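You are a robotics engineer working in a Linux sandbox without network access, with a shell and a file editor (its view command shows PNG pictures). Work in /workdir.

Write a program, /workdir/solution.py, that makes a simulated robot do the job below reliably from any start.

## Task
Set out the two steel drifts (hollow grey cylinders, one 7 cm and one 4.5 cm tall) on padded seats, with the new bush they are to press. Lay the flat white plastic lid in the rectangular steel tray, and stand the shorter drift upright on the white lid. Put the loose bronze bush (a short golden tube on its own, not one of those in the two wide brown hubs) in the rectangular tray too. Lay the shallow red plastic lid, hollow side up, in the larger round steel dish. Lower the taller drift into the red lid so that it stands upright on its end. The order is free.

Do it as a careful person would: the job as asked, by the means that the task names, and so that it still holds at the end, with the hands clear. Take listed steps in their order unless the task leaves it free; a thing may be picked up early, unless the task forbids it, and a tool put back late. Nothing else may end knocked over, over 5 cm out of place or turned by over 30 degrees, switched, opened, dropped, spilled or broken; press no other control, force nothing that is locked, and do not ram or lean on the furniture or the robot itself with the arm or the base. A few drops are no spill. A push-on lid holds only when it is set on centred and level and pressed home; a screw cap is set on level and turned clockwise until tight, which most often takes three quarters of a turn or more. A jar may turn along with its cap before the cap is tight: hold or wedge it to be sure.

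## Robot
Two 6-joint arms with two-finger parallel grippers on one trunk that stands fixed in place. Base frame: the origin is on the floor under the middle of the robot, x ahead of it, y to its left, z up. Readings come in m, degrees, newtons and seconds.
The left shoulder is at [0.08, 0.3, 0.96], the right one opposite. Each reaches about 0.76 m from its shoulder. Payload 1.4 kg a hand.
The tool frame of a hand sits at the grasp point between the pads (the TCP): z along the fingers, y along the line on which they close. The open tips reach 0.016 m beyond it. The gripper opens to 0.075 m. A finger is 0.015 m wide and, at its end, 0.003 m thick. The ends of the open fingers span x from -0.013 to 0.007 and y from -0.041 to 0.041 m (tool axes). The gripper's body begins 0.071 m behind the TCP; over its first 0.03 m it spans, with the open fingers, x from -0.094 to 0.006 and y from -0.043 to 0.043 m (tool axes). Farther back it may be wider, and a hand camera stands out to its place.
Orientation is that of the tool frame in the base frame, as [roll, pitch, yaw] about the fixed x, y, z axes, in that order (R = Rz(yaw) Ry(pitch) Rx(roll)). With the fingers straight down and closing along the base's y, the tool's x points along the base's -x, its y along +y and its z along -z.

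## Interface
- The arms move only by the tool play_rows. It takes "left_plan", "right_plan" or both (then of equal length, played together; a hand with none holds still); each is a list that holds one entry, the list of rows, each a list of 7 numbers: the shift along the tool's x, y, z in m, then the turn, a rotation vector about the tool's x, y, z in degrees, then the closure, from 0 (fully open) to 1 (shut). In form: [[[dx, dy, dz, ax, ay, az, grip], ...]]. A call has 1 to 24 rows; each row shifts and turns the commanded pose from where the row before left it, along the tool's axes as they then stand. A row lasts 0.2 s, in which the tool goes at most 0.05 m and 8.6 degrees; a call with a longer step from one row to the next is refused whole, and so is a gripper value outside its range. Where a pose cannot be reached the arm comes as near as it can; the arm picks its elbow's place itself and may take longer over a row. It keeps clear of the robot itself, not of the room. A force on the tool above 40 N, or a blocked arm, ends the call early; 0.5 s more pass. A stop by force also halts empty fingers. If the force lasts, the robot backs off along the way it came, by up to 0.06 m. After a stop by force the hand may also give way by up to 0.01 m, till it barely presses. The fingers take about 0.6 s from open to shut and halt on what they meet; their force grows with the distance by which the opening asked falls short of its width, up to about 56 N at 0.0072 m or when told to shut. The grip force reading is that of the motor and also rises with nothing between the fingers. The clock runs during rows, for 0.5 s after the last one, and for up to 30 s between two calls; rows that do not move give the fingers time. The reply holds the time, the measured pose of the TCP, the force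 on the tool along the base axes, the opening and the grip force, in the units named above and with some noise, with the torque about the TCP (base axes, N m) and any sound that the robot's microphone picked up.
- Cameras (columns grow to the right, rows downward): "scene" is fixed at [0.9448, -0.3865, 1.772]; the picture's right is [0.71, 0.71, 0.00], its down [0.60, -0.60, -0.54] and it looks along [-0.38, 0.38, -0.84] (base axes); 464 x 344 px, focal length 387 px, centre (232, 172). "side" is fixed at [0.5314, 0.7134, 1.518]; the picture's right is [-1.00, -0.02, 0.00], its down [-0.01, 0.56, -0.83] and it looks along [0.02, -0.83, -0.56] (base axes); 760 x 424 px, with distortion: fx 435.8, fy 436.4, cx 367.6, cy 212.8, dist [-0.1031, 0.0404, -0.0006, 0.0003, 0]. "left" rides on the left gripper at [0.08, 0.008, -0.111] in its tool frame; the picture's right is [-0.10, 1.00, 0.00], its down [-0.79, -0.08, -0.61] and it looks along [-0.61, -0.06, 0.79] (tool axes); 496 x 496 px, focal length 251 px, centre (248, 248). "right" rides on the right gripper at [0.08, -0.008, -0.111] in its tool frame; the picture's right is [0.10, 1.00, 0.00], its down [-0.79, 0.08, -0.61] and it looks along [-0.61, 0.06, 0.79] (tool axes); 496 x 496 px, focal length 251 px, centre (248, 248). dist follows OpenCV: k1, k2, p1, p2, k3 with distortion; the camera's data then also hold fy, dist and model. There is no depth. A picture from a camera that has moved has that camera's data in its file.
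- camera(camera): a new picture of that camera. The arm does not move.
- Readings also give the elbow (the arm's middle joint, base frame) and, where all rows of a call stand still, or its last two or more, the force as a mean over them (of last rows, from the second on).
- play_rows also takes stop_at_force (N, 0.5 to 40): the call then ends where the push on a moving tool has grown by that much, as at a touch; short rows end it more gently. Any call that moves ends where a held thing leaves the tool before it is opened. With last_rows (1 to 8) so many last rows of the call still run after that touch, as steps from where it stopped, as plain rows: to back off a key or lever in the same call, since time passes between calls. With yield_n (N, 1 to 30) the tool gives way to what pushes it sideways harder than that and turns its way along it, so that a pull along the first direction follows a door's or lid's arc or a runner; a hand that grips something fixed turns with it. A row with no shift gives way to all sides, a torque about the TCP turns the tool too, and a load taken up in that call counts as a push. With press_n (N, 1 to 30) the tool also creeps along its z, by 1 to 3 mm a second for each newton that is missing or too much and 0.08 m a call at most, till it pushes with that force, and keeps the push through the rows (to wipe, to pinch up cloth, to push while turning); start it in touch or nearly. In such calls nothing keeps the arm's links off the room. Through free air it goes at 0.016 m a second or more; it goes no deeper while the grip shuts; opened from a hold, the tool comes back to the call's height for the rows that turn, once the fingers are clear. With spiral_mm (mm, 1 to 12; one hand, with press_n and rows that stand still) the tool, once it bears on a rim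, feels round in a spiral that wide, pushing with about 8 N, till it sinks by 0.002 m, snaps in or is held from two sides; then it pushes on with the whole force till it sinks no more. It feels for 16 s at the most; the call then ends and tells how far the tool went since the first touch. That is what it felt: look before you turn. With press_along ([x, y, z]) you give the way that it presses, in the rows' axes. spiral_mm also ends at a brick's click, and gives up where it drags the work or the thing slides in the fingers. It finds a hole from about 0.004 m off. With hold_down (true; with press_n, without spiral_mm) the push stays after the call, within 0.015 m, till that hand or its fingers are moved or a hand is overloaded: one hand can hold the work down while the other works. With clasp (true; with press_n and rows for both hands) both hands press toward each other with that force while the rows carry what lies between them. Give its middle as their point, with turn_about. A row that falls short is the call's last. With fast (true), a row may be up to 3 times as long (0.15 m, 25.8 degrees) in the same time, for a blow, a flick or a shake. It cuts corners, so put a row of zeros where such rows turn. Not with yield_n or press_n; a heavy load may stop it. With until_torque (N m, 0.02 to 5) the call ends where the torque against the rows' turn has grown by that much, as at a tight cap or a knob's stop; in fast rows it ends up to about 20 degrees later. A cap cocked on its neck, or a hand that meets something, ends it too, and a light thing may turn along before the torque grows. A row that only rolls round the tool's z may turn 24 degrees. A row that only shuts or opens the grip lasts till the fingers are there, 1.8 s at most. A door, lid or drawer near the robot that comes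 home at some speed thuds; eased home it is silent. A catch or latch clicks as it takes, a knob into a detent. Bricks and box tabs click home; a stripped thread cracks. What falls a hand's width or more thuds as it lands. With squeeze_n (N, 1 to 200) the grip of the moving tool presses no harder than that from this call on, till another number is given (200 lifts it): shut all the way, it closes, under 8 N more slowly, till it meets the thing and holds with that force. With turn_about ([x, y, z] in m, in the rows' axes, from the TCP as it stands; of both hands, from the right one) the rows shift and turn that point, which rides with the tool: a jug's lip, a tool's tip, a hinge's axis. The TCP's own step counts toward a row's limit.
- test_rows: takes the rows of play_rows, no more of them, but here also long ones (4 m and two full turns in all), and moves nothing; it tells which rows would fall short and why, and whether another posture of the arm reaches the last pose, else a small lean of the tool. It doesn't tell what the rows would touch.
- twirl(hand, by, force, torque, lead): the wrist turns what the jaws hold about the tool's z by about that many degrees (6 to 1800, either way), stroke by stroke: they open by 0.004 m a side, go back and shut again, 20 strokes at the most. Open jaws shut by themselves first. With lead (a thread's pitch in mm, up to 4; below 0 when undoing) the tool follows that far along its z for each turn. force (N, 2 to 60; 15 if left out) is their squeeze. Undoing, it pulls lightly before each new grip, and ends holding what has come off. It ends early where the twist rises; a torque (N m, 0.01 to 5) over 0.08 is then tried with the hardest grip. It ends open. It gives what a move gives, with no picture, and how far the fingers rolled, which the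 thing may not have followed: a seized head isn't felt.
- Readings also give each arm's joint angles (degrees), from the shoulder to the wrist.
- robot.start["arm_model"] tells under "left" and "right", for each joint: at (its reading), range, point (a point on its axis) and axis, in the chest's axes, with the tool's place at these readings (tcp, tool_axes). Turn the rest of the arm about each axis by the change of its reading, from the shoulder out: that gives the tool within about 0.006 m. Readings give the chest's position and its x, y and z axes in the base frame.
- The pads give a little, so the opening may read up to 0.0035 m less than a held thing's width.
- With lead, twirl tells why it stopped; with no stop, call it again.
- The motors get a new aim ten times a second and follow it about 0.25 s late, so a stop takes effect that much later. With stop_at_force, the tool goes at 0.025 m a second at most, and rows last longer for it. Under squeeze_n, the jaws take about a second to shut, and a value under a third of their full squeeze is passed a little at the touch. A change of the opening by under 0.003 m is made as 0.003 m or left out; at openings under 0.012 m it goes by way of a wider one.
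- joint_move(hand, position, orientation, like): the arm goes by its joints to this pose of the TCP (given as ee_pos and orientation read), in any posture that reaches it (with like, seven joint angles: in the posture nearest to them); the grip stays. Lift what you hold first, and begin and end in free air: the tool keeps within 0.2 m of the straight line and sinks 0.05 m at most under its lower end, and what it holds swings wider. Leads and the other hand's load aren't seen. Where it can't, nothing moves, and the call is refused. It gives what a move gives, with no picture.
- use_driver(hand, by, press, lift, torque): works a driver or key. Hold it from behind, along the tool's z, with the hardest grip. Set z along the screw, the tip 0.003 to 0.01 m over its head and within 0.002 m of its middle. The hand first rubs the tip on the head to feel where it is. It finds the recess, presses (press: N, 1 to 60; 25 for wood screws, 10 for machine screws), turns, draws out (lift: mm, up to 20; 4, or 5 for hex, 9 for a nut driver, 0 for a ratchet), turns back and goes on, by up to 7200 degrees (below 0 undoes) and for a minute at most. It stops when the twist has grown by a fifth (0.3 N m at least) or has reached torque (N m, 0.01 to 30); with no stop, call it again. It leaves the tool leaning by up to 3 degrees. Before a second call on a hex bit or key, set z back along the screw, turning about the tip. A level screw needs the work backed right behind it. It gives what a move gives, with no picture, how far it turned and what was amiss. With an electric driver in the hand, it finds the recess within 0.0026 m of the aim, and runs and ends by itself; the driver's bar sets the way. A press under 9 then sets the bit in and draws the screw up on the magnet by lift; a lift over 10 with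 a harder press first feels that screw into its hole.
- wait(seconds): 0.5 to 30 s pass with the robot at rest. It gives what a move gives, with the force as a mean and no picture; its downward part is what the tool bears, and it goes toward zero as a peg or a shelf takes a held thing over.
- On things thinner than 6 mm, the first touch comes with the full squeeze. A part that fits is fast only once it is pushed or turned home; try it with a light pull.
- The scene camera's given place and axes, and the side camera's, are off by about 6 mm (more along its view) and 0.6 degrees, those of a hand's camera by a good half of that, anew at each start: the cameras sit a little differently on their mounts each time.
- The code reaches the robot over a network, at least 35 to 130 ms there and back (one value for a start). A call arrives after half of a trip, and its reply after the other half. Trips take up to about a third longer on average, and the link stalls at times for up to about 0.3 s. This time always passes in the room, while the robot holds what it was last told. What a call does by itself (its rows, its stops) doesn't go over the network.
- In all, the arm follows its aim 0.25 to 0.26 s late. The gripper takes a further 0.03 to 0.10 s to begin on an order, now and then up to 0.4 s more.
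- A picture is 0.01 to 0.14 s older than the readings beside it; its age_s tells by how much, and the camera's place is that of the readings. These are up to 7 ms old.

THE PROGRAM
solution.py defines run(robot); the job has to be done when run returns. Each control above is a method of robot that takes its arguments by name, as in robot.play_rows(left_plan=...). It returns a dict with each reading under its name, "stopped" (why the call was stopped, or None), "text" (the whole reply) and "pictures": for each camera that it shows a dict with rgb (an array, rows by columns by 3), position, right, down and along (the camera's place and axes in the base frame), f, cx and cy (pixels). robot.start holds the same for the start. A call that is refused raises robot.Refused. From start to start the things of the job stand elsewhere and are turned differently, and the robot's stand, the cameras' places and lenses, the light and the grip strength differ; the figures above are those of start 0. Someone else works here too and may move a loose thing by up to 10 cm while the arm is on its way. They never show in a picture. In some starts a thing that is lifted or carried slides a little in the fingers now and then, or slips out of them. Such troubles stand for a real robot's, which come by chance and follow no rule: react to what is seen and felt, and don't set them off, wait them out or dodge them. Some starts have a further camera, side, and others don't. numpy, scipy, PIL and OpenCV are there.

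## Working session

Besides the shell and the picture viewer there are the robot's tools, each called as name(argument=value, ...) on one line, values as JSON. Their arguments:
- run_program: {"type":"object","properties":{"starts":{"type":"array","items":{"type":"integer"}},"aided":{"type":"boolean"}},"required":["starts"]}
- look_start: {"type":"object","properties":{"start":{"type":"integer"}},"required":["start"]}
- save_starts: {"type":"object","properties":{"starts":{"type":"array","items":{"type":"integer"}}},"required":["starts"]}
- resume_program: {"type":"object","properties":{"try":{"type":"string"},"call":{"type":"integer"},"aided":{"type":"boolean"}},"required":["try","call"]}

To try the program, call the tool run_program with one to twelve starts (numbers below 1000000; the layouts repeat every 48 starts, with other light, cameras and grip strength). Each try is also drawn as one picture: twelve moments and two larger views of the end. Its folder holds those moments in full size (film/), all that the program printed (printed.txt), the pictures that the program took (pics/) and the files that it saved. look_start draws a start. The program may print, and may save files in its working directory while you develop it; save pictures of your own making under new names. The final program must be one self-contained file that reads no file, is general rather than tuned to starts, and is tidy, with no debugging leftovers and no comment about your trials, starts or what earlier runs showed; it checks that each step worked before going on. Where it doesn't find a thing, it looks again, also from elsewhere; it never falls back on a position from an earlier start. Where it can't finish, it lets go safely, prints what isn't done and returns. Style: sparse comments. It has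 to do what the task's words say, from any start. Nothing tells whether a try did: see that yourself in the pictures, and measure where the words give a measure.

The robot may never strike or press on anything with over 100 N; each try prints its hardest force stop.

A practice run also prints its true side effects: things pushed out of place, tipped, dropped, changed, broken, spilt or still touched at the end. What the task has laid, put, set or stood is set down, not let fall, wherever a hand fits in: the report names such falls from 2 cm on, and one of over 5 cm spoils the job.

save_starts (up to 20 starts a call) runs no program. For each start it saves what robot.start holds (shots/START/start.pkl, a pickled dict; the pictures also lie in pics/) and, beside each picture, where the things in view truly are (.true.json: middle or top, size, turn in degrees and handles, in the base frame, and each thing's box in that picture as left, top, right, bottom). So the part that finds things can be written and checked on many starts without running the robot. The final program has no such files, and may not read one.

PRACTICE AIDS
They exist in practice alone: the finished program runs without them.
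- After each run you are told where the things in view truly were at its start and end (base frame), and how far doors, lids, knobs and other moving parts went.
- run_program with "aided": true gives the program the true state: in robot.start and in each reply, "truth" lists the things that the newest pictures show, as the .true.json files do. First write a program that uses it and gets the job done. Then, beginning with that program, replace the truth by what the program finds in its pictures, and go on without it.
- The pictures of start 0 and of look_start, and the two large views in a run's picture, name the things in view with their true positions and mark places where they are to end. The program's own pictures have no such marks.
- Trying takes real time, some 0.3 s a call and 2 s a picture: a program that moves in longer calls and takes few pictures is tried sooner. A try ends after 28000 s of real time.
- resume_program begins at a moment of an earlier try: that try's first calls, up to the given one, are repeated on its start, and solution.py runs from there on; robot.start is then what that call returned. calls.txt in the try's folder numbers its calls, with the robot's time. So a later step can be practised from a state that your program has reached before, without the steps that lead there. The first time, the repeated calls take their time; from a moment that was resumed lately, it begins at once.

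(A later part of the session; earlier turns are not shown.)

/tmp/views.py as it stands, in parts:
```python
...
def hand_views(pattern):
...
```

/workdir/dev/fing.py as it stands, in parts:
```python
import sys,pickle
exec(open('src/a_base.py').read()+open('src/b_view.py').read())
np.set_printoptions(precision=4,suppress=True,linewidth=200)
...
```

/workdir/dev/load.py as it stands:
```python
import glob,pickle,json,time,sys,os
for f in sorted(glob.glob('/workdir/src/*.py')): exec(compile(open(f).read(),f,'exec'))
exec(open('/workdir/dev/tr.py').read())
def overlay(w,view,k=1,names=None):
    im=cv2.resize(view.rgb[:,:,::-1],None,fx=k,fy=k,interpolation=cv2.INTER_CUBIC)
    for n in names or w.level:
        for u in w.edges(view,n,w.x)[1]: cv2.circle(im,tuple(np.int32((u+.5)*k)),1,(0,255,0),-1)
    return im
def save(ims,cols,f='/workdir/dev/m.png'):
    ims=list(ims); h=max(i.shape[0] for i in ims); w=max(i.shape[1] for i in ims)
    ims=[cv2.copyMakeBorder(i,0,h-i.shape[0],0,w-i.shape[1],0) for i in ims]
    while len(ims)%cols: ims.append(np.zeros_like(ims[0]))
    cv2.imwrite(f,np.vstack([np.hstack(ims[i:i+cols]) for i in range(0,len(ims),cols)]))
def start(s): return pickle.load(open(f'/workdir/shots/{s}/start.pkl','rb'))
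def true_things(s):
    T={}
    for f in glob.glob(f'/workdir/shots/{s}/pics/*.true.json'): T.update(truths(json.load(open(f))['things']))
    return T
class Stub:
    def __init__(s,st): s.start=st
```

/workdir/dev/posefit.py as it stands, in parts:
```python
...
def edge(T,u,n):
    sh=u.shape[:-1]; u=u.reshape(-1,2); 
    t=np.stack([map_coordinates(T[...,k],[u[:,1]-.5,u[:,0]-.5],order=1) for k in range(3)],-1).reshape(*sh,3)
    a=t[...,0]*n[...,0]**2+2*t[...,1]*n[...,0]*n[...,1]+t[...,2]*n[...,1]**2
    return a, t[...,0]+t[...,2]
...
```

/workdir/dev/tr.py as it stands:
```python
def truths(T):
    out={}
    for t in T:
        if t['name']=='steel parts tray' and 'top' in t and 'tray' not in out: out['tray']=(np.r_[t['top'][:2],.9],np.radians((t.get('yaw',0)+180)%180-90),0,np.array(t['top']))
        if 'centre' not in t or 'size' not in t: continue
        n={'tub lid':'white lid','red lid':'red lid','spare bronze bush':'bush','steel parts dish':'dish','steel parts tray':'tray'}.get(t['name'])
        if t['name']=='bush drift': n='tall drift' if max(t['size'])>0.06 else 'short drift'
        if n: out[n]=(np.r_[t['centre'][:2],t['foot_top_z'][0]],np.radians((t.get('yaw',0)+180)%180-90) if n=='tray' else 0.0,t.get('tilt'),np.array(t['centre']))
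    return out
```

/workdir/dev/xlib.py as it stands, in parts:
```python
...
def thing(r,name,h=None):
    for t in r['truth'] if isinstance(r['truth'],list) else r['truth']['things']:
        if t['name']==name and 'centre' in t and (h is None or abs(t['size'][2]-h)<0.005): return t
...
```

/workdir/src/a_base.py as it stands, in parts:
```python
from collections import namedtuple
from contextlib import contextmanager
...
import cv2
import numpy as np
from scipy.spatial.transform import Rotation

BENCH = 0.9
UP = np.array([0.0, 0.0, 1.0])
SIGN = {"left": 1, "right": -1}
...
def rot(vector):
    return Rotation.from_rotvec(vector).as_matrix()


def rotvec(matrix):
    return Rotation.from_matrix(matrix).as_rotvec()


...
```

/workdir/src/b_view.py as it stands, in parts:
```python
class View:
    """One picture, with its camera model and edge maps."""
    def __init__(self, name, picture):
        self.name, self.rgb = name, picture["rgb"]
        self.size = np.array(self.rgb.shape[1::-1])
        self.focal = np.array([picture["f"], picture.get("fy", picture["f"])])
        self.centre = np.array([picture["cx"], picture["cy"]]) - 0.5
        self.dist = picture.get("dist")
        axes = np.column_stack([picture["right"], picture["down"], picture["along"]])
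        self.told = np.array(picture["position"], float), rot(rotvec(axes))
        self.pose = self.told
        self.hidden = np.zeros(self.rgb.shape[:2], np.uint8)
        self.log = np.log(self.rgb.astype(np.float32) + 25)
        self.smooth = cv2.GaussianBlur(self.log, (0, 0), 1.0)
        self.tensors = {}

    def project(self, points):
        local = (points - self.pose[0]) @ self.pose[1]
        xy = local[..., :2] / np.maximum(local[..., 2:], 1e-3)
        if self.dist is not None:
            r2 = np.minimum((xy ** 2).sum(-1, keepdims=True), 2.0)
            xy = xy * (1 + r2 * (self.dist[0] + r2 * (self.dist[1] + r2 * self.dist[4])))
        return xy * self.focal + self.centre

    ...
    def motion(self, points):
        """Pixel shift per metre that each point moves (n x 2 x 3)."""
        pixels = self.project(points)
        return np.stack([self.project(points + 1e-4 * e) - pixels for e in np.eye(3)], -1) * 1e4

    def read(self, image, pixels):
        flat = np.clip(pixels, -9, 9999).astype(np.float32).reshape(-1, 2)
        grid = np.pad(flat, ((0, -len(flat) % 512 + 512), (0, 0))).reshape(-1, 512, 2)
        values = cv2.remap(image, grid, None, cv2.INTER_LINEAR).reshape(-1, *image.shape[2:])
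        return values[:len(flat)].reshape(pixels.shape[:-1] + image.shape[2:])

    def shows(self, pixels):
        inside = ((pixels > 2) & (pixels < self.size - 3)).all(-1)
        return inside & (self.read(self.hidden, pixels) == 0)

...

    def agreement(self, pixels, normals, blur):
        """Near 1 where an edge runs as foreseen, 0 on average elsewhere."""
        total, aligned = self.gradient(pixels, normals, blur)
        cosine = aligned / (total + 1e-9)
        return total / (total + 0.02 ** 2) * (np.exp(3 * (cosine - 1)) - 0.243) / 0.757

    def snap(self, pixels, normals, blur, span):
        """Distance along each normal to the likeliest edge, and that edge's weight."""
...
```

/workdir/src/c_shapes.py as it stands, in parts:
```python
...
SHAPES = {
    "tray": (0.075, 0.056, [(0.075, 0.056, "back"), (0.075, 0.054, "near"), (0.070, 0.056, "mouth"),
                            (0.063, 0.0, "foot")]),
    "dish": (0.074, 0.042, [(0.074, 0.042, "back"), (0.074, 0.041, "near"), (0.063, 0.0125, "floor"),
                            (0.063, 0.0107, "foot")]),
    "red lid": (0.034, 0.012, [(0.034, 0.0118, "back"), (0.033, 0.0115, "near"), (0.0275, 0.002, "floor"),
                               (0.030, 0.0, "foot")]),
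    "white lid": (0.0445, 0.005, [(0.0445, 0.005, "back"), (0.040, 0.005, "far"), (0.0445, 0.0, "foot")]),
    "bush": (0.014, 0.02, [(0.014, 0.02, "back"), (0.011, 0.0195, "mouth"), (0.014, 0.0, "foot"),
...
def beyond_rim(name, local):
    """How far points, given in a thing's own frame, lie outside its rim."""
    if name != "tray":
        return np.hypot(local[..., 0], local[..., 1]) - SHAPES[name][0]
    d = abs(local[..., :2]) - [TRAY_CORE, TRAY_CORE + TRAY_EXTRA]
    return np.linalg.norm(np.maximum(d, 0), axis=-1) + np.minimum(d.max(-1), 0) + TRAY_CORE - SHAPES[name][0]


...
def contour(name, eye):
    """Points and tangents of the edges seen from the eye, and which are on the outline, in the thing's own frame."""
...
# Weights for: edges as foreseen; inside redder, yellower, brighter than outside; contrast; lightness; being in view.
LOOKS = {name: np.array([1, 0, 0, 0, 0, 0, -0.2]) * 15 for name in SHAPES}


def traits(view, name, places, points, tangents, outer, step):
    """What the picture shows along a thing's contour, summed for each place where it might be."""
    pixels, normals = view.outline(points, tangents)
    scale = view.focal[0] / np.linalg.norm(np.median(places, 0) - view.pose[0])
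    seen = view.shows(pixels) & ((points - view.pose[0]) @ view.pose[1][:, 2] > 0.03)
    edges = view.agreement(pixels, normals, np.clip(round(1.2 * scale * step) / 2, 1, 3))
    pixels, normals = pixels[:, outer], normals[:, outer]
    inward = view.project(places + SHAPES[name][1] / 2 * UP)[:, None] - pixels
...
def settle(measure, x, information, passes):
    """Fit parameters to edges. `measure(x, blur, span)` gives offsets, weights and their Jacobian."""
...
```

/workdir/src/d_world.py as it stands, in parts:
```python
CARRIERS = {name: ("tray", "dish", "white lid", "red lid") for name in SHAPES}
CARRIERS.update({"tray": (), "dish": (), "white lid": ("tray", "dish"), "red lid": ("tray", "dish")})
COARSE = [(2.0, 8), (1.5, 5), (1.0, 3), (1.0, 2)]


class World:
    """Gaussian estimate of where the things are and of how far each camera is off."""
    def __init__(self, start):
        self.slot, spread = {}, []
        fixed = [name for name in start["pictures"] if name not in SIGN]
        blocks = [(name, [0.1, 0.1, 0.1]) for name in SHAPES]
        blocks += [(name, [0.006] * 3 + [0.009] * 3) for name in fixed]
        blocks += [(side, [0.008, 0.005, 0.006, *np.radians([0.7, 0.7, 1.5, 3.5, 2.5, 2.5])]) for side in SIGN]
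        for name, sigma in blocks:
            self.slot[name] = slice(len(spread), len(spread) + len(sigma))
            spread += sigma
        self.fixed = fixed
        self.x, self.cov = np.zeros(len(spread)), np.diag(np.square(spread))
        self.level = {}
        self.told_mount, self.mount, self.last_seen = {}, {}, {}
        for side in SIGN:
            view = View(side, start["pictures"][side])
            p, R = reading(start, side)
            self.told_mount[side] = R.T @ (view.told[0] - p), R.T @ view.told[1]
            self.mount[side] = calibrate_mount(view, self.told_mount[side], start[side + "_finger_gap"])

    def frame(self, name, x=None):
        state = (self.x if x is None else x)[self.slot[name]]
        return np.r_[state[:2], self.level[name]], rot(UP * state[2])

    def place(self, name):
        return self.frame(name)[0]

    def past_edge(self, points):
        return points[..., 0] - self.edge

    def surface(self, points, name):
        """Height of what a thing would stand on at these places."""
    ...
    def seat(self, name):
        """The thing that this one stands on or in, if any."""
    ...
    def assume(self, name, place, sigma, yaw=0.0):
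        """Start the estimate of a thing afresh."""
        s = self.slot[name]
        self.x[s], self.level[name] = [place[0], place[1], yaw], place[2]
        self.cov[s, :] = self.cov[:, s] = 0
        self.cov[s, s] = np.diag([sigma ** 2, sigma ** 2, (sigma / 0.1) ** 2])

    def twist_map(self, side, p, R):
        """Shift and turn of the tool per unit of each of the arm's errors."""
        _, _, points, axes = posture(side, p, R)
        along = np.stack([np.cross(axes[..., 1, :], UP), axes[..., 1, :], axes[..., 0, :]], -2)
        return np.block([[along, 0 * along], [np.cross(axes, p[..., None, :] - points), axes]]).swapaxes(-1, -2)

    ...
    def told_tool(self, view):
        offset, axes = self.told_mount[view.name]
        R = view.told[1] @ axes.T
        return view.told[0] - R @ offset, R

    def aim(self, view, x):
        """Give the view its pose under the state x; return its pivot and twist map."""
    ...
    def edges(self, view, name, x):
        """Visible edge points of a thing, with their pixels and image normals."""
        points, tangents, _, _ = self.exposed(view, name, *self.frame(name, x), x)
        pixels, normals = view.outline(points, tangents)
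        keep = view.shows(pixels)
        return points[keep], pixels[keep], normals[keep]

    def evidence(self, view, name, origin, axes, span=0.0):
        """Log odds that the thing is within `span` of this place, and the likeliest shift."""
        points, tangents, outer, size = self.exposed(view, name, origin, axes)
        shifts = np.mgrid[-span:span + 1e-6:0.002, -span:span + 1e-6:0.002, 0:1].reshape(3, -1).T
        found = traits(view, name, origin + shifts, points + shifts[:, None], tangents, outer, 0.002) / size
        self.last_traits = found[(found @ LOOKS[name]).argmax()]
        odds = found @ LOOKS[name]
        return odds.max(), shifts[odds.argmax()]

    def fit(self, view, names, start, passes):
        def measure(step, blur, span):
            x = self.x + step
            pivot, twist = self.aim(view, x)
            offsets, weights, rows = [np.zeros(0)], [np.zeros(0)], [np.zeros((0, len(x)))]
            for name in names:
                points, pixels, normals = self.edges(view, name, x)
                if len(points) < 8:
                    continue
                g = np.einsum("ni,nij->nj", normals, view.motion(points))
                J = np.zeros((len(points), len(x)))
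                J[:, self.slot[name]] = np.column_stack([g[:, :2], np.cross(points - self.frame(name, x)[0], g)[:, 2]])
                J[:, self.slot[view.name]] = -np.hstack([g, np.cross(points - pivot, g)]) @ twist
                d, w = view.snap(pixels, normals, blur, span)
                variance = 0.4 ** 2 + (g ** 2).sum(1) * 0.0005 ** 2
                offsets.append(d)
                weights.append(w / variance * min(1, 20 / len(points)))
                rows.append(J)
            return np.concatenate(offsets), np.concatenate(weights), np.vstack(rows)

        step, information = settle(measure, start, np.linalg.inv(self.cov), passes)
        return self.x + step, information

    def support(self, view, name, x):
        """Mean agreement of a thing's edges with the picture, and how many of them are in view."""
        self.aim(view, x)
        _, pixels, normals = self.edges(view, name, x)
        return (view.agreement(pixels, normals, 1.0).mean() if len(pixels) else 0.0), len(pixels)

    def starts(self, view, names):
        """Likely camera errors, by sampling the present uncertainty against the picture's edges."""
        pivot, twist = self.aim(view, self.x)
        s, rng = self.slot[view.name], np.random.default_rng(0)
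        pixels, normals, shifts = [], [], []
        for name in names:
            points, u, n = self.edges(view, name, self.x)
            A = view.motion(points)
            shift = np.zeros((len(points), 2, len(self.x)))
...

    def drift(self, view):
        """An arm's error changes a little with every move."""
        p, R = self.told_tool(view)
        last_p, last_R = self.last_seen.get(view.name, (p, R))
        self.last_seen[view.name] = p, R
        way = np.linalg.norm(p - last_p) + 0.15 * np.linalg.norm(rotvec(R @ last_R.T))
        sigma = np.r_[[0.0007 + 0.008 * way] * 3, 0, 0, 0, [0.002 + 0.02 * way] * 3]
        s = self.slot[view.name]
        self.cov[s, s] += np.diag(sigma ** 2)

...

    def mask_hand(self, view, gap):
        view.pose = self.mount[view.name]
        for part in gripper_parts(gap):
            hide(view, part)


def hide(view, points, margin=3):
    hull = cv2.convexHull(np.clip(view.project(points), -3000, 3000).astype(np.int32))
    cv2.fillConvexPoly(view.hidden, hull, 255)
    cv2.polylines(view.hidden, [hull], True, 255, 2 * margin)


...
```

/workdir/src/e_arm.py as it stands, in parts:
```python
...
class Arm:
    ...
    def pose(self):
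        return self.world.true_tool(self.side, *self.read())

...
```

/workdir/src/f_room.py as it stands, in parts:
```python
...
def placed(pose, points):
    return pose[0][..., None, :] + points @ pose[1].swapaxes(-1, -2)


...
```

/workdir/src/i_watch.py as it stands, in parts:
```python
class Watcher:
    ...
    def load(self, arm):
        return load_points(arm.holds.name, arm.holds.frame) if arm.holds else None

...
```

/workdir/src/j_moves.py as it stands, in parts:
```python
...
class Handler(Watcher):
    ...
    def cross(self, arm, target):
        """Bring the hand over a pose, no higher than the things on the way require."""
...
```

```bash
cd /workdir && python3 - <<'E'
p='src/c_shapes.py'; s=open(p).read()
s=s.replace('''LOOKS = {name: np.array([1, 0, 0, 0, 0, 0, -0.2]) * 15 for name in SHAPES}
''','''LOOKS = {
    "tray": (20, 0, 0, 0, 6, 0, -14),
    "dish": (18, 0, 0, 0, 10, 0, -14),
    "red lid": (15, 12, 0, 0, 0, 0, -12),
    "white lid": (12, 0, 11, 0, 10, 15, -16),
    "bush": (15, 0, 15, 0, 0, 0, -11),
    "short drift": (17, 0, 0, -4, 6, 0, -12),
    "tall drift": (22, 0, 0, 0, 0, 0, -5),
}
''')
open(p,'w').write(s)
E
cat > /tmp/v8.py <<'E'
exec(open('/workdir/dev/load.py').read()); exec(open('/tmp/views.py').read())
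def find_edge(view,y,LIP):
    slope,x,dy=np.meshgrid(np.linspace(-.1,.1,21),np.arange(.3,.7,.001),np.linspace(-.15,.15,25),indexing='ij')
    points=np.stack([x+slope*dy,y+dy,0*x+BENCH-LIP],-1); pixels=view.project(points)
    light=view.read(view.smooth,pixels).mean(-1); seen=view.shows(pixels)&((points-view.pose[0])@view.pose[1][:,2]>.03)
    seen=seen[:,4:]&seen[:,:-4]
    rise=((light[:,4:]-light[:,:-4])*seen).sum(-1)/np.maximum(seen.sum(-1),8)
    i,j=np.unravel_index(rise.argmax(),rise.shape); return x[i,j+2,0],slope[i,j,0],rise[i,j],seen[i,j].sum()
for tag,w,v,T in hand_views('runs/01[45]_*'):
    if v.name not in SIGN: continue
    e=round(w.place('tray')[0]-.2,2)
    if v.pose[0][0]>e-.05: continue
    r=[find_edge(v,v.pose[0][1],L) for L in (0,.006,.012)]
    k=int(tag.split('_')[2].rstrip('leftrigh'))
    if k<30: print(tag,'cam %.2f %.2f'%(e-v.pose[0][0],v.pose[0][2]-.9),np.round([(x[0]-e)*1e3 for x in r]),'%.2f %.2f %d'%r[1][1:])
E
python3 /tmp/v8.py | cut -c3-
```

```text
4_2_2left cam 0.16 0.21 [ 1.  5. 10.] 0.01 1.71 25
4_2_5right cam 0.15 0.21 [-2.  3.  7.] 0.01 1.84 25
4_2_26right cam 0.19 0.09 [-9.  3. 14.] 0.01 0.88 25
4_2_29right cam 0.16 0.09 [-7.  4. 15.] 0.10 0.81 11
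5_0_2left cam 0.16 0.22 [0. 5. 9.] 0.00 1.64 25
5_0_5right cam 0.16 0.22 [-1.  3.  8.] 0.01 1.71 25
5_0_24right cam 0.19 0.10 [-10.   1.  12.] 0.02 0.77 25
5_0_27right cam 0.17 0.08 [-16.  -5.   8.] 0.00 0.64 11
5_1_2left cam 0.15 0.22 [0. 4. 8.] 0.00 1.60 25
5_1_5right cam 0.16 0.22 [-1.  3.  8.] 0.01 1.67 25
5_1_25right cam 0.18 0.09 [-11.  -1.  10.] 0.02 0.88 25
5_1_28right cam 0.15 0.08 [-7.  4. 12.] 0.10 0.73 11
5_16_2left cam 0.15 0.22 [ 2.  6. 11.] 0.01 1.57 25
5_16_5right cam 0.16 0.22 [-2.  2.  7.] 0.01 1.66 25
5_16_9right cam 0.05 0.10 [140. 152. 163.] -0.02 0.19 25
5_16_13right cam 0.05 0.06 [ 0.  5. 10.] 0.00 1.92 11
5_16_23right cam 0.19 0.09 [-12.   0.  12.] 0.03 0.74 25
5_16_26right cam 0.16 0.08 [-6.  6. 18.] 0.04 0.67 12
5_24_2left cam 0.16 0.22 [ 1.  5. 10.] 0.01 1.60 25
5_24_5right cam 0.16 0.22 [-1.  3.  8.] 0.01 1.70 22
5_24_21right cam 0.19 0.09 [-12.  -1.  10.] 0.03 0.74 25
5_24_25right cam 0.16 0.09 [-3.  7. 19.] 0.09 0.75 12
5_36_2left cam 0.16 0.22 [ 1.  5. 10.] 0.00 1.76 25
5_36_5right cam 0.16 0.22 [-2.  3.  7.] 0.01 1.70 25
5_36_21right cam 0.19 0.09 [-12.  -1.  11.] 0.03 0.82 25
5_36_24right cam 0.17 0.11 [-14.  -7.   1.] -0.08 0.82 11
5_6_2left cam 0.16 0.22 [0. 5. 9.] 0.00 1.74 25
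5_6_5right cam 0.16 0.21 [-2.  3.  7.] 0.01 1.75 25
5_6_23right cam 0.18 0.09 [-12.   0.  10.] 0.03 0.79 25
5_6_26right cam 0.18 0.08 [-17.  -4.   9.] 0.03 0.57 13
```

```bash
cd /workdir && python3 - <<'E'
p='src/a_base.py'; s=open(p).read()
s=s.replace("from collections import namedtuple","from collections import Counter, namedtuple").replace("import numpy as np\n","import numpy as np\nfrom scipy.ndimage import maximum_filter\n")
open(p,'w').write(s)

p='src/d_world.py'; s=open(p).read()
s=s.replace('''COARSE = [(2.0, 8), (1.5, 5), (1.0, 3), (1.0, 2)]
''','''PASSES = [(1.5, 5), (1.0, 3), (1.0, 2)]
DOUBT = -0.5
''')
s=s.replace("        self.level = {}\n","        self.level, self.edge = {}, {}\n")
s=s.replace('''        return points[..., 0] - self.edge
''','''        y, x = np.transpose(sorted(self.edge.values()) or [(0.0, 0.0)])
        return points[..., 0] - np.interp(points[..., 1], y, x)
''')
s=s.replace('''    def twist_map(self''','''    def loosen(self, name, sigma):
        """Allow for a thing having been nudged, or for an arm's error having changed."""
        s = self.slot[name]
        spread = [sigma] * 3 + [0] * 3 + [3 * sigma] * 3 if name in SIGN else [sigma, sigma, 8 * sigma]
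        self.cov[s, s] += np.diag(np.square(spread))

    def forget(self, name):
        for other in [n for n in self.level if self.seat(n) == name]:
            self.forget(other)
        self.level.pop(name, None)

    def twist_map(self''')
s=s.replace("    def fit(self, view, names, start, passes):","    def fit(self, view, names, start):").replace("np.linalg.inv(self.cov), passes)\n        return self.x + step, information","np.linalg.inv(self.cov), PASSES)\n        return self.x + step, information")
a=s.index('    def support(self'); b=s.index('    def starts(self')
s=s[:a]+'''    def support(self, view, name, x):
        """Agreement of the picture with each visible edge point of a thing."""
        self.aim(view, x)
        return view.agreement(*self.edges(view, name, x)[1:], 1.0)

'''+s[b:]
a=s.index('    def drift(self'); b=s.index('    def mask_hand')
s=s[:a]+'''    def best_fit(self, view, names):
        prior = np.linalg.inv(self.cov)

        def merit(fit):
            x = fit[0]
            return 0.35 * sum(self.support(view, n, x).sum() for n in names) - 0.5 * (x - self.x) @ prior @ (x - self.x)

        return max((self.fit(view, names, start) for start in self.starts(view, names)), key=merit)

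    def update(self, view):
        """Fold a picture into the estimate; return the log odds that it gives for each thing in view."""
        if view.name in SIGN:
            p, R = self.told_tool(view)
            last_p, last_R = self.last_seen.get(view.name, (p, R))
            self.last_seen[view.name] = p, R
            self.loosen(view.name, 0.0007 + 0.008 * np.linalg.norm(p - last_p) + 0.0012 * np.linalg.norm(rotvec(R @ last_R.T)))
        names = [n for n in self.level if len(self.support(view, n, self.x)) >= 8]
        before, odds = self.x, {}
        while names:
            self.x, information = self.best_fit(view, names)
            self.aim(view, self.x)
            odds.update({n: self.evidence(view, n, *self.frame(n))[0] for n in names})
            if min(odds[n] for n in names) > DOUBT:
                self.cov = np.linalg.inv(information)
                break
            self.x, names = before, [n for n in names if odds[n] > DOUBT]
        self.aim(view, self.x)
        view.aligned = view.name in self.fixed or sum(odds[n] for n in names) > 2
        if view.aligned and view.name in SIGN:
            self.measure_edge(view)
        return odds

    def measure_edge(self, view):
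        """The bench's front edge shows as a bright lip over a dark face."""
        y = view.pose[0][1]
        slope, x, dy = np.meshgrid(np.linspace(-0.1, 0.1, 11), np.arange(0.3, 0.7, 0.001), np.linspace(-0.12, 0.12, 25), indexing="ij")
        points = np.stack([x + slope * dy + 0.006, y + dy, np.full(x.shape, BENCH - 0.009)], -1)
        pixels = view.project(points)
        light = view.read(view.smooth, pixels).mean(-1)
        seen = view.shows(pixels) & ((points - view.pose[0]) @ view.pose[1][:, 2] > 0.03)
        seen = seen[:, 4:] & seen[:, :-4]
        rise = ((light[:, 4:] - light[:, :-4]) * seen).sum(-1) / np.maximum(seen.sum(-1), 20)
        found = x[0, 2 + rise.max(0).argmax(), 0]
        if rise.max() > 0.6 and (view.name not in self.edge or abs(found - self.edge[view.name][1]) < 0.015):
            self.edge[view.name] = y, found

'''+s[b:]
s=s.replace('''        self.last_traits = found[(found @ LOOKS[name]).argmax()]
        odds = found @ LOOKS[name]
''','''        odds = found @ LOOKS[name]
''')
open(p,'w').write(s)
p='src/b_view.py'; s=open(p).read()
s=s.replace("        self.pose = self.told\n","        self.pose, self.aligned = self.told, False\n")
open(p,'w').write(s)
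E
cat > src/h_find.py <<'E'
def odds_map(view, name, places, yaw, step):
    """Log odds for a thing at each of many places, leaving aside what may hide it."""
    odds = np.zeros(len(places))
    ahead = (places - view.pose[0]) @ view.pose[1][:, 2] > 0.05
    todo = np.flatnonzero(ahead & (abs(view.project(places) - view.size / 2) < 0.55 * view.size).all(1))
    for part in np.array_split(todo, 1 + len(todo) // 2000) if len(todo) else ():
        eye = view.pose[0] - places[part]
        turns = np.full(len(part), yaw) if name == "tray" else np.arctan2(eye[:, 1], eye[:, 0])
        axes = rot(turns[:, None] * UP)
        points, tangents, outer = contour(name, np.median(np.einsum("ki,kij->kj", eye, axes), 0))
        few = np.linspace(0, len(points) - 1, 36).astype(int)
        points, tangents = placed((places[part], axes), points[few]), tangents[few] @ axes.swapaxes(1, 2)
        odds[part] = traits(view, name, places[part], points, tangents, outer[few], step) @ LOOKS[name] / len(few)
    return odds


def vacant(world, name, places):
    """Where a thing would not run through another."""
    radius, height, _ = SHAPES[name]
    free = world.past_edge(places) > -0.005
    for other in world.level:
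        origin, axes = world.frame(other)
        apart = beyond_rim(other, (places - origin) @ axes)
        apart = abs(apart) if other in CARRIERS[name] else apart
        level = (places[:, 2] < origin[2] + SHAPES[other][1] - 0.001) & (places[:, 2] + height > origin[2] + 0.001)
        free &= ~level | (apart > radius - 0.005)
    return free


def search(world, views, name):
    """The likeliest (log odds, place, yaw) of a thing anywhere on the bench."""
    step = 0.005 if CARRIERS[name] else 0.008
    grid = np.mgrid[0.34:0.85:step, -0.56:0.56:step, 0:1][..., 0]
    places = grid.reshape(3, -1).T
    places[:, 2] = world.surface(places, name)
    free, peaks = vacant(world, name, places).reshape(grid.shape[1:]), []
    for yaw in np.radians(np.arange(-80, 91, 10)) if name == "tray" else [0.0]:
        total = sum(maximum_filter(odds_map(view, name, places, yaw, step).reshape(free.shape), 3) for view in views)
        total = np.where(free, cv2.blur(total, (3, 3)), -99)
        peaks += [(total.flat[k], k, yaw) for k in np.flatnonzero((total == maximum_filter(total, 7)) & free)]
    finds = [(-99.0, None, 0.0)]
    for _, k, yaw in sorted(peaks, reverse=True)[:8]:
        odds, shifts = zip(*(world.evidence(view, name, places[k], rot(UP * yaw), 0.008) for view in views))
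        finds.append((sum(odds), places[k] + np.average(shifts, 0, np.maximum(odds, 0.01)), yaw))
    return max(finds, key=lambda find: find[0])


def take_stock(world, views, names):
    """Bring the named things up to date from a set of pictures; return the log odds of each."""
    x, cov, last_seen, finds = world.x, world.cov.copy(), dict(world.last_seen), {}
    for needed in (1.0, 4.0, 1.0, None):
        world.x, world.cov, world.last_seen = x.copy(), cov.copy(), dict(last_seen)
        for name in set(finds) & set(world.level):
            world.assume(name, finds[name][0], 0.008, finds[name][1])
        odds = Counter()
        for view in views:
            odds.update(world.update(view))
        for name in list(world.level):
            if odds[name] < DOUBT:
                world.forget(name)
        missing = [name for name in names if name not in world.level]
        if not missing or needed is None:
            return odds
        usable = [view for view in views if view.aligned]
        if len(usable) == len(world.fixed):
            missing = [name for name in missing if not CARRIERS[name]] or missing
        for name in missing:
            found, place, yaw = search(world, usable, name)
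            if found > needed:
                finds[name] = place, yaw
                world.assume(name, place, 0.008, yaw)


E
cat > /tmp/t4.py <<'E'
exec(open('/workdir/dev/load.py').read())
np.set_printoptions(precision=3,suppress=True,linewidth=200)
_s=search
def search(w,views,name):
    t=time.time(); r=_s(w,views,name); print('%s:%.1f(%dv,%.0fs)'%(name[:2],r[0],len(views),time.time()-t),end=' '); return r
for d in sorted(glob.glob(sys.argv[1])):
    st,LOG,MOVES=pickle.load(open(d+'/log.pkl','rb')); st['pictures'].pop('side',0); w=World(st); T=truths(st['truth'])
    views=[View('scene',st['pictures']['scene'])]
    for k,cam,r in LOG[:2]:
        v=View(cam,r['pictures'][cam]); w.mask_hand(v,.075); views.append(v); T.update(truths(r['truth']))
    odds=take_stock(w,views,list(SHAPES))
    print('\n  ',d[-7:],' '.join('%s%.0f%s'%(n[:2],odds[n],np.round((w.place(n)-T[n][0])[:2]*1e3)) for n in w.level),'edge',[round((e[1]-T['tray'][0][0]+.2)*1e3) for e in w.edge.values()])
E
export OMP_NUM_THREADS=1 OPENBLAS_NUM_THREADS=1; time python3 /tmp/t4.py 'runs/01[45]_*'
```

```text
tr:6.9(1v,1s) di:8.8(1v,0s) re:18.4(3v,1s) wh:16.1(3v,1s) bu:27.4(3v,1s) sh:24.8(3v,1s) ta:24.6(3v,1s) 
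   _start2 tr11[ 4. -3.] di13[ 3. -4.] re18[ 5. -5.] wh14[ 3. -5.] bu24[ 3. -5.] sh25[ 3. -4.] ta26[ 3. -5.] edge [6, 2]
tr:8.5(1v,1s) di:5.6(1v,0s) re:23.9(3v,1s) wh:15.6(3v,1s) bu:12.6(3v,0s) sh:23.6(3v,0s) ta:11.5(3v,0s) 
   _start0 tr13[13. -0.] di9[ 9. -2.] re25[ 8. -5.] wh9[13. -3.] bu13[12. -5.] sh22[10. -5.] ta14[ 7. -6.] edge [8, 12]
tr:4.0(1v,1s) di:4.8(1v,0s) re:18.3(3v,0s) wh:13.7(3v,0s) bu:27.1(3v,0s) sh:17.9(3v,0s) ta:19.5(3v,1s) 
   _start1 tr11[ 4. -2.] di8[ 1. -4.] re18[ 2. -6.] wh8[ 2. -1.] bu26[ 2. -4.] sh17[ 2. -4.] ta20[ 3. -5.] edge [3, 3]
tr:5.1(1v,1s) di:4.7(1v,0s) re:20.3(3v,0s) wh:13.2(3v,0s) bu:18.9(3v,0s) sh:21.4(3v,0s) ta:20.3(3v,0s) 
   start16 tr12[-3.  1.] di6[-6.  3.] re21[-5.  4.] wh4[-12.  -0.] bu15[-4.  1.] sh23[-5.  1.] ta23[-5.  2.] edge [-3, -5]
tr:5.3(1v,1s) di:4.7(1v,0s) re:20.9(3v,0s) wh:15.0(3v,0s) bu:32.9(3v,0s) sh:22.3(3v,0s) ta:10.9(3v,0s) 
   start24 tr13[ 1. -4.] di5[-1.  1.] re21[ 1. -1.] wh12[-8. -3.] bu25[ 0. -4.] sh22[ 1. -3.] ta8[-1. -1.] edge [2, -3]
tr:6.2(1v,1s) di:6.3(1v,0s) re:23.5(3v,1s) wh:20.3(3v,1s) bu:29.4(3v,1s) sh:20.7(3v,1s) ta:22.5(3v,1s) 
   start36 tr12[-2.  8.] di10[0. 6.] re24[1. 6.] wh18[-1.  6.] bu28[-0.  8.] sh19[0. 7.] ta22[0. 7.] edge [2, -2]
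tr:6.7(1v,1s) di:8.3(1v,0s) re:23.8(3v,0s) wh:16.1(3v,0s) bu:25.9(3v,0s) sh:18.9(3v,0s) ta:19.5(3v,1s) 
   _start6 tr11[11.  1.] di10[ 7. -1.] re22[ 6. -1.] wh12[ 8. -0.] bu25[ 7. -0.] sh16[ 6. -2.] ta20[ 6. -2.] edge [6, 7]
real	0m34.022s
user	0m33.585s
sys	0m0.615s
```

```bash
cd /workdir && cat > /tmp/v9.py <<'E'
exec(open('/workdir/dev/load.py').read())
ims=[]
for d in ['runs/015_start16','runs/015_start24','runs/015_start0']:
    st,LOG,MOVES=pickle.load(open(d+'/log.pkl','rb')); st['pictures'].pop('side',0); w=World(st); T=truths(st['truth'])
    views=[View('scene',st['pictures']['scene'])]
    for k,cam,r in LOG[:2]:
        v=View(cam,r['pictures'][cam]); w.mask_hand(v,.075); views.append(v)
    odds=take_stock(w,views,list(SHAPES))
    for v in views[::2]:
        w.aim(v,w.x); P,u,n=w.edges(v,'white lid',w.x)
        c=(u.max(0)+u.min(0))/2; s=(u.max(0)-u.min(0)).max()*.7; k=150/s
        M=np.array([[-k,0,150+k*c[0]],[0,-k,150+k*c[1]]]); im=cv2.warpAffine(v.rgb[:,:,::-1],M,(300,300),flags=cv2.INTER_CUBIC)
        for q,a in zip(u,v.agreement(u,n,1.0)): cv2.circle(im,tuple(np.int32(M@np.r_[q,1])),1,(0,255,0) if a>.4 else (0,0,255),-1)
        ims.append(im)
save(ims,6)
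E
rm -f dev/m.png; python3 /tmp/v9.py
```

```text
(no output)
```

View /workdir/dev/m.png

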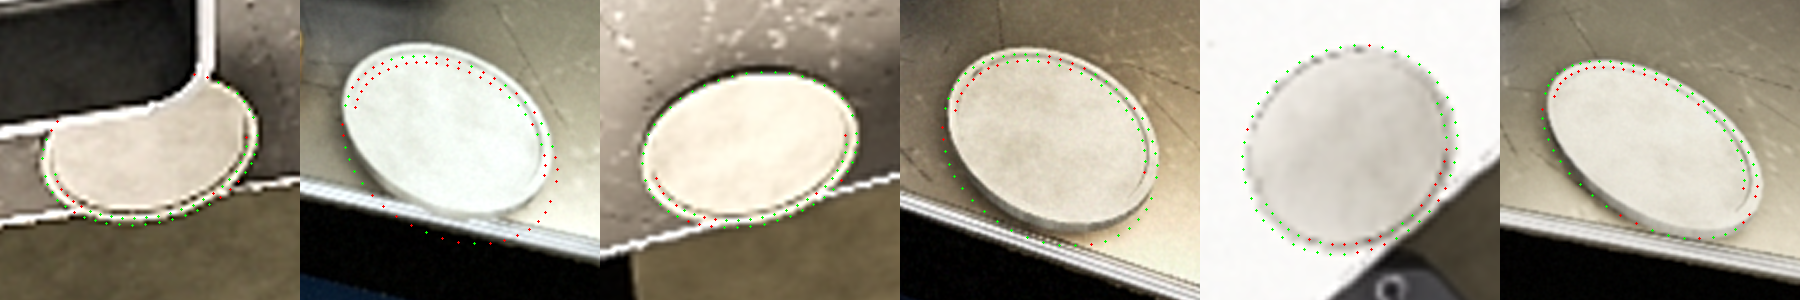

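```bash
cd /workdir && python3 - <<'E'
p='src/d_world.py'; s=open(p).read()
a=s.index('    def fit(self'); b=s.index('    def support(self')
s=s[:a]+'''    def fit(self, view, names, start):
        """State and covariance that fit the picture's edges; each thing may be drawn a little off in it."""
        size = len(self.x)

        def measure(step, blur, span):
            x = self.x + step[:size]
            pivot, twist = self.aim(view, x)
            offsets, weights, rows = [np.zeros(0)], [np.zeros(0)], [np.zeros((0, len(step)))]
            for k, name in enumerate(names):
                points, pixels, normals = self.edges(view, name, x)
                if len(points) < 8:
                    continue
                g = np.einsum("ni,nij->nj", normals, view.motion(points))
                J, own = np.zeros((len(points), len(step))), slice(size + 2 * k, size + 2 * k + 2)
                J[:, self.slot[name]] = np.column_stack([g[:, :2], np.cross(points - self.frame(name, x)[0], g)[:, 2]])
                J[:, self.slot[view.name]] = -np.hstack([g, np.cross(points - pivot, g)]) @ twist
                J[:, own] = normals
                d, w = view.snap(pixels + step[own], normals, blur, span)
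                offsets.append(d)
                weights.append(w / (0.4 ** 2 + (g ** 2).sum(1) * 0.0005 ** 2) * min(1, 20 / len(points)))
                rows.append(J)
            return np.concatenate(offsets), np.concatenate(weights), np.vstack(rows)

        prior = block_diag(np.linalg.inv(self.cov), np.eye(2 * len(names)) / 0.6 ** 2)
        step, information = settle(measure, np.r_[start, np.zeros(2 * len(names))], prior, PASSES)
        return self.x + step[:size], np.linalg.inv(information)[:size, :size]

'''+s[b:]
s=s.replace('''        return max((self.fit(view, names, start) for start in self.starts(view, names)), key=merit)
''','''        best = max((self.fit(view, names, start) for start in self.starts(view, names)), key=merit)
        x, shifts = best[0].copy(), lattice(0.008)
        self.aim(view, x)
        for name in names:
            points, _, normals = self.edges(view, name, best[0])
            agreement = view.agreement(view.project(points + shifts[:, None]), normals, 1.0).sum(1)
            x[self.slot[name]][:2] += shifts[(agreement - 600 * np.linalg.norm(shifts, axis=1)).argmax(), :2]
        return best if np.allclose(x, best[0]) else max(best, self.fit(view, names, x - self.x), key=merit)
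''')
s=s.replace("self.x, information = self.best_fit(view, names)","self.x, cov = self.best_fit(view, names)").replace("self.cov = np.linalg.inv(information)\n                break","self.cov = cov\n                break")
s=s.replace("shifts = np.mgrid[-span:span + 1e-6:0.002, -span:span + 1e-6:0.002, 0:1].reshape(3, -1).T","shifts = lattice(span)")
s=s.replace("origin, axes, span=0.0):","origin, axes, span=0.002):")
s=s.replace("return odds.max(), shifts[odds.argmax()]","return odds.max(), shifts[(odds + 20 * found[:, 0]).argmax()]")
s=s.replace('''def hide(view''','''def lattice(span):
    return np.mgrid[-span:span + 1e-6:0.002, -span:span + 1e-6:0.002, 0:1].reshape(3, -1).T


def hide(view''')
open(p,'w').write(s)
p='src/a_base.py'; s=open(p).read()
s=s.replace("from scipy.ndimage","from scipy.linalg import block_diag\nfrom scipy.ndimage"); open(p,'w').write(s)
E
export OMP_NUM_THREADS=1 OPENBLAS_NUM_THREADS=1; time python3 /tmp/t4.py 'runs/01[45]_*' | grep edge
```

```text
   _start2 tr14[ 4. -3.] di14[ 3. -5.] re19[ 4. -5.] wh16[ 3. -5.] bu28[ 3. -5.] sh25[ 4. -5.] ta26[ 4. -5.] edge [6, 2]
   _start0 tr16[13. -2.] di9[ 9. -4.] re26[ 8. -6.] wh16[15. -6.] bu14[11. -6.] sh24[10. -6.] ta14[ 9. -8.] edge [8, 11]
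   _start1 tr13[ 4. -4.] di9[ 3. -5.] re18[ 3. -5.] wh11[-1. -1.] bu23[ 2. -5.] sh18[ 3. -5.] ta20[ 3. -5.] edge [3, 1]
   start16 tr16[-2.  3.] di7[-4.  3.] re21[-4.  5.] wh9[-9.  1.] bu20[-4.  1.] sh24[-5.  1.] ta23[-4.  2.] edge [-2, -5]
   start24 tr15[-0. -4.] di6[-0.  0.] re21[ 0. -0.] wh12[-5. -2.] bu31[-1. -4.] sh23[ 0. -3.] ta13[-0. -1.] edge [1, -1]
   start36 tr13[-2.  9.] di11[0. 6.] re24[1. 7.] wh20[-0.  6.] bu30[-1.  7.] sh20[-0.  6.] ta24[0. 6.] edge [2, -1]
   _start6 tr14[11.  2.] di11[7. 0.] re23[ 5. -0.] wh15[ 9. -1.] bu29[ 6. -1.] sh19[ 6. -2.] ta20[ 6. -1.] edge [6, 7]
real	0m36.296s
user	0m35.938s
sys	0m0.643s
```

```bash
cd /workdir && sed -i "s/'runs\/015_start0'/'runs\/015_start1'/" /tmp/v9.py; rm -f dev/m.png; python3 /tmp/v9.py
```

```text
(no output)
```

View /workdir/dev/m.png

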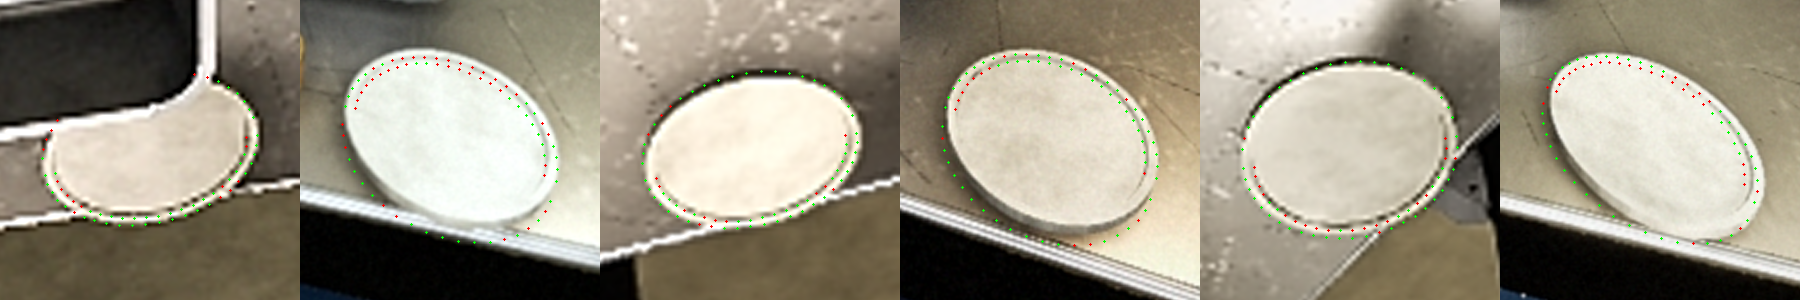

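```bash
cd /workdir && python3 - <<'E'
p='src/b_view.py'; s=open(p).read()
s=s.replace("def agreement(self, pixels, normals, blur):","def agreement(self, pixels, normals, blur, faint=0.02):").replace("return total / (total + 0.02 ** 2) * (np.exp","return total / (total + faint ** 2) * (np.exp")
open(p,'w').write(s)
p='src/d_world.py'; s=open(p).read()
s=s.replace("view.agreement(*self.edges(view, name, x)[1:], 1.0)","view.agreement(*self.edges(view, name, x)[1:], 1.0, 0.07)").replace("normals, 1.0).sum(1)\n            x[","normals, 1.0, 0.07).sum(1)\n            x[").replace("0.35 * sum(self.support","0.6 * sum(self.support").replace("600 * np.linalg","400 * np.linalg")
open(p,'w').write(s)
E
export OMP_NUM_THREADS=1 OPENBLAS_NUM_THREADS=1; time python3 /tmp/t4.py 'runs/01[45]_*' | grep edge
```

```text
   _start2 tr14[ 4. -4.] di14[ 3. -5.] re19[ 4. -5.] wh16[ 3. -5.] bu28[ 3. -6.] sh25[ 3. -5.] ta26[ 4. -5.] edge [6, 2]
   _start0 tr16[12. -7.] di9[ 8. -5.] re25[ 6. -5.] wh16[14. -6.] bu14[11. -6.] sh24[ 9. -6.] ta14[ 7. -7.] edge [6, 11]
   _start1 tr13[ 4. -4.] di9[ 3. -6.] re18[ 3. -5.] wh13[ 0. -3.] bu27[ 2. -4.] sh18[ 3. -4.] ta20[ 3. -6.] edge [3, 1]
   start16 tr15[-2.  2.] di7[-4.  2.] re21[-4.  5.] wh13[-5.  1.] bu20[-5.  1.] sh24[-5.  1.] ta23[-4.  2.] edge [-2, -7]
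   start24 tr15[-1. -3.] di6[0. 0.] re21[ 1. -0.] wh12[-7. -3.] bu31[-1. -4.] sh22[ 1. -3.] ta13[ 1. -2.] edge [1, -3]
   start36 tr12[-2.  8.] di11[0. 6.] re24[1. 7.] wh20[-0.  6.] bu30[-1.  7.] sh20[-0.  6.] ta23[0. 6.] edge [2, -1]
   _start6 tr14[11.  2.] di11[ 6. -0.] re24[ 5. -1.] wh16[ 9. -1.] bu29[ 6. -1.] sh19[ 7. -1.] ta20[ 6. -1.] edge [6, 7]
real	0m37.547s
user	0m37.250s
sys	0m0.568s
```

```bash
cd /workdir && cat > /tmp/t5.py <<'E'
exec(open('/workdir/dev/load.py').read())
np.set_printoptions(precision=1,suppress=True,linewidth=200)
d='runs/015_start24'
st,LOG,MOVES=pickle.load(open(d+'/log.pkl','rb')); st['pictures'].pop('side',0); w=World(st); T=truths(st['truth'])
views=[View('scene',st['pictures']['scene'])]
for k,cam,r in LOG[:2]:
    v=View(cam,r['pictures'][cam]); w.mask_hand(v,.075); views.append(v)
_u=World.update
def up(s,v):
    o=_u(s,v)
    if 'white lid' in s.level:
        print(v.name,(s.place('white lid')-T['white lid'][0])[:2]*1e3,(s.place('bush')-T['bush'][0])[:2]*1e3)
        P,u,n=s.edges(v,'white lid',s.x)
        if len(P): print(np.array([[v.agreement(v.project(P+[dx*1e-3,dy*1e-3,0]),n,1.0,.07).sum() for dx in range(-4,11,2)] for dy in (-2,0,2,4)]),len(P))
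    return o
World.update=up
odds=take_stock(w,views,list(SHAPES))
E
python3 /tmp/t5.py
```

```text
scene [-6.3 -5.7] [ 3.6 -7.2]
[[33.2 42.2 45.3 42.9 36.9 32.4 28.5 24. ]
 [38.5 45.7 47.5 43.4 35.  33.1 31.8 25.5]
 [36.4 43.9 45.8 42.2 33.1 33.8 30.3 25.1]
 [29.8 35.9 37.2 33.9 31.6 29.  26.2 23. ]] 73
left [-7.9 -4.3] [ 1.  -6.6]
right [-6.8 -2.6] [-1.3 -4.2]
[[12.6 14.6 21.8 27.2 34.6 36.7 39.  30. ]
 [13.2 16.  23.9 29.8 31.  41.4 40.5 30.3]
 [13.3 16.6 23.9 26.8 27.2 34.5 32.4 30. ]
 [13.8 18.6 23.2 24.6 28.1 28.8 26.9 23.5]] 75
```

```bash
cd /workdir && python3 - <<'E'
p='src/d_world.py'; s=open(p).read()
s=s.replace("np.eye(2 * len(names)) / 0.6 ** 2)","np.eye(2 * len(names)) / (0.6 if view.name in SIGN else 1.5) ** 2)")
open(p,'w').write(s)
p='src/c_shapes.py'; s=open(p).read()
s=s.replace('''(0.040, 0.005, "far"), (0.0445, 0.0, "foot")]),''','''(0.040, 0.005, "far"), (0.0445, 0.0045, "near"),
                                  (0.0445, 0.0, "foot")]),''')
open(p,'w').write(s)
E
export OMP_NUM_THREADS=1 OPENBLAS_NUM_THREADS=1; time python3 /tmp/t4.py 'runs/01[45]_*' | grep edge
```

```text
   _start2 tr13[ 3. -4.] di14[ 3. -5.] re19[ 5. -4.] wh16[ 3. -5.] bu28[ 3. -4.] sh24[ 4. -4.] ta26[ 4. -4.] edge [7, 2]
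   _start0 tr17[12. -2.] di9[ 8. -4.] re25[ 4. -6.] wh15[13. -7.] bu15[ 9. -8.] sh23[ 8. -9.] ta14[ 6. -8.] edge [5, 11]
   _start1 tr12[ 3. -6.] di9[ 2. -5.] re18[ 3. -4.] wh13[ 2. -3.] bu23[ 1. -3.] sh19[ 2. -4.] ta19[ 3. -5.] edge [3, 2]
   start16 tr15[-6.  2.] di6[-5.  3.] re21[-4.  4.] wh12[-4.  4.] bu19[-4.  4.] sh22[-4.  3.] ta23[-3.  3.] edge [-1, -4]
   start24 tr16[-2. -2.] di6[ 1. -1.] re21[ 1. -0.] wh15[-3. -3.] bu32[-3. -4.] sh22[ 0. -3.] ta12[ 1. -2.] edge [2, -4]
   start36 tr13[-2.  9.] di11[1. 7.] re24[1. 7.] wh19[-0.  7.] bu30[-1.  7.] sh20[-0.  6.] ta24[0. 6.] edge [2, -1]
   _start6 tr15[10. -0.] di11[ 6. -0.] re24[ 5. -0.] wh15[9. 0.] bu28[ 6. -2.] sh19[ 6. -2.] ta20[ 6. -0.] edge [6, 8]
real	0m37.720s
user	0m37.412s
sys	0m0.596s
```

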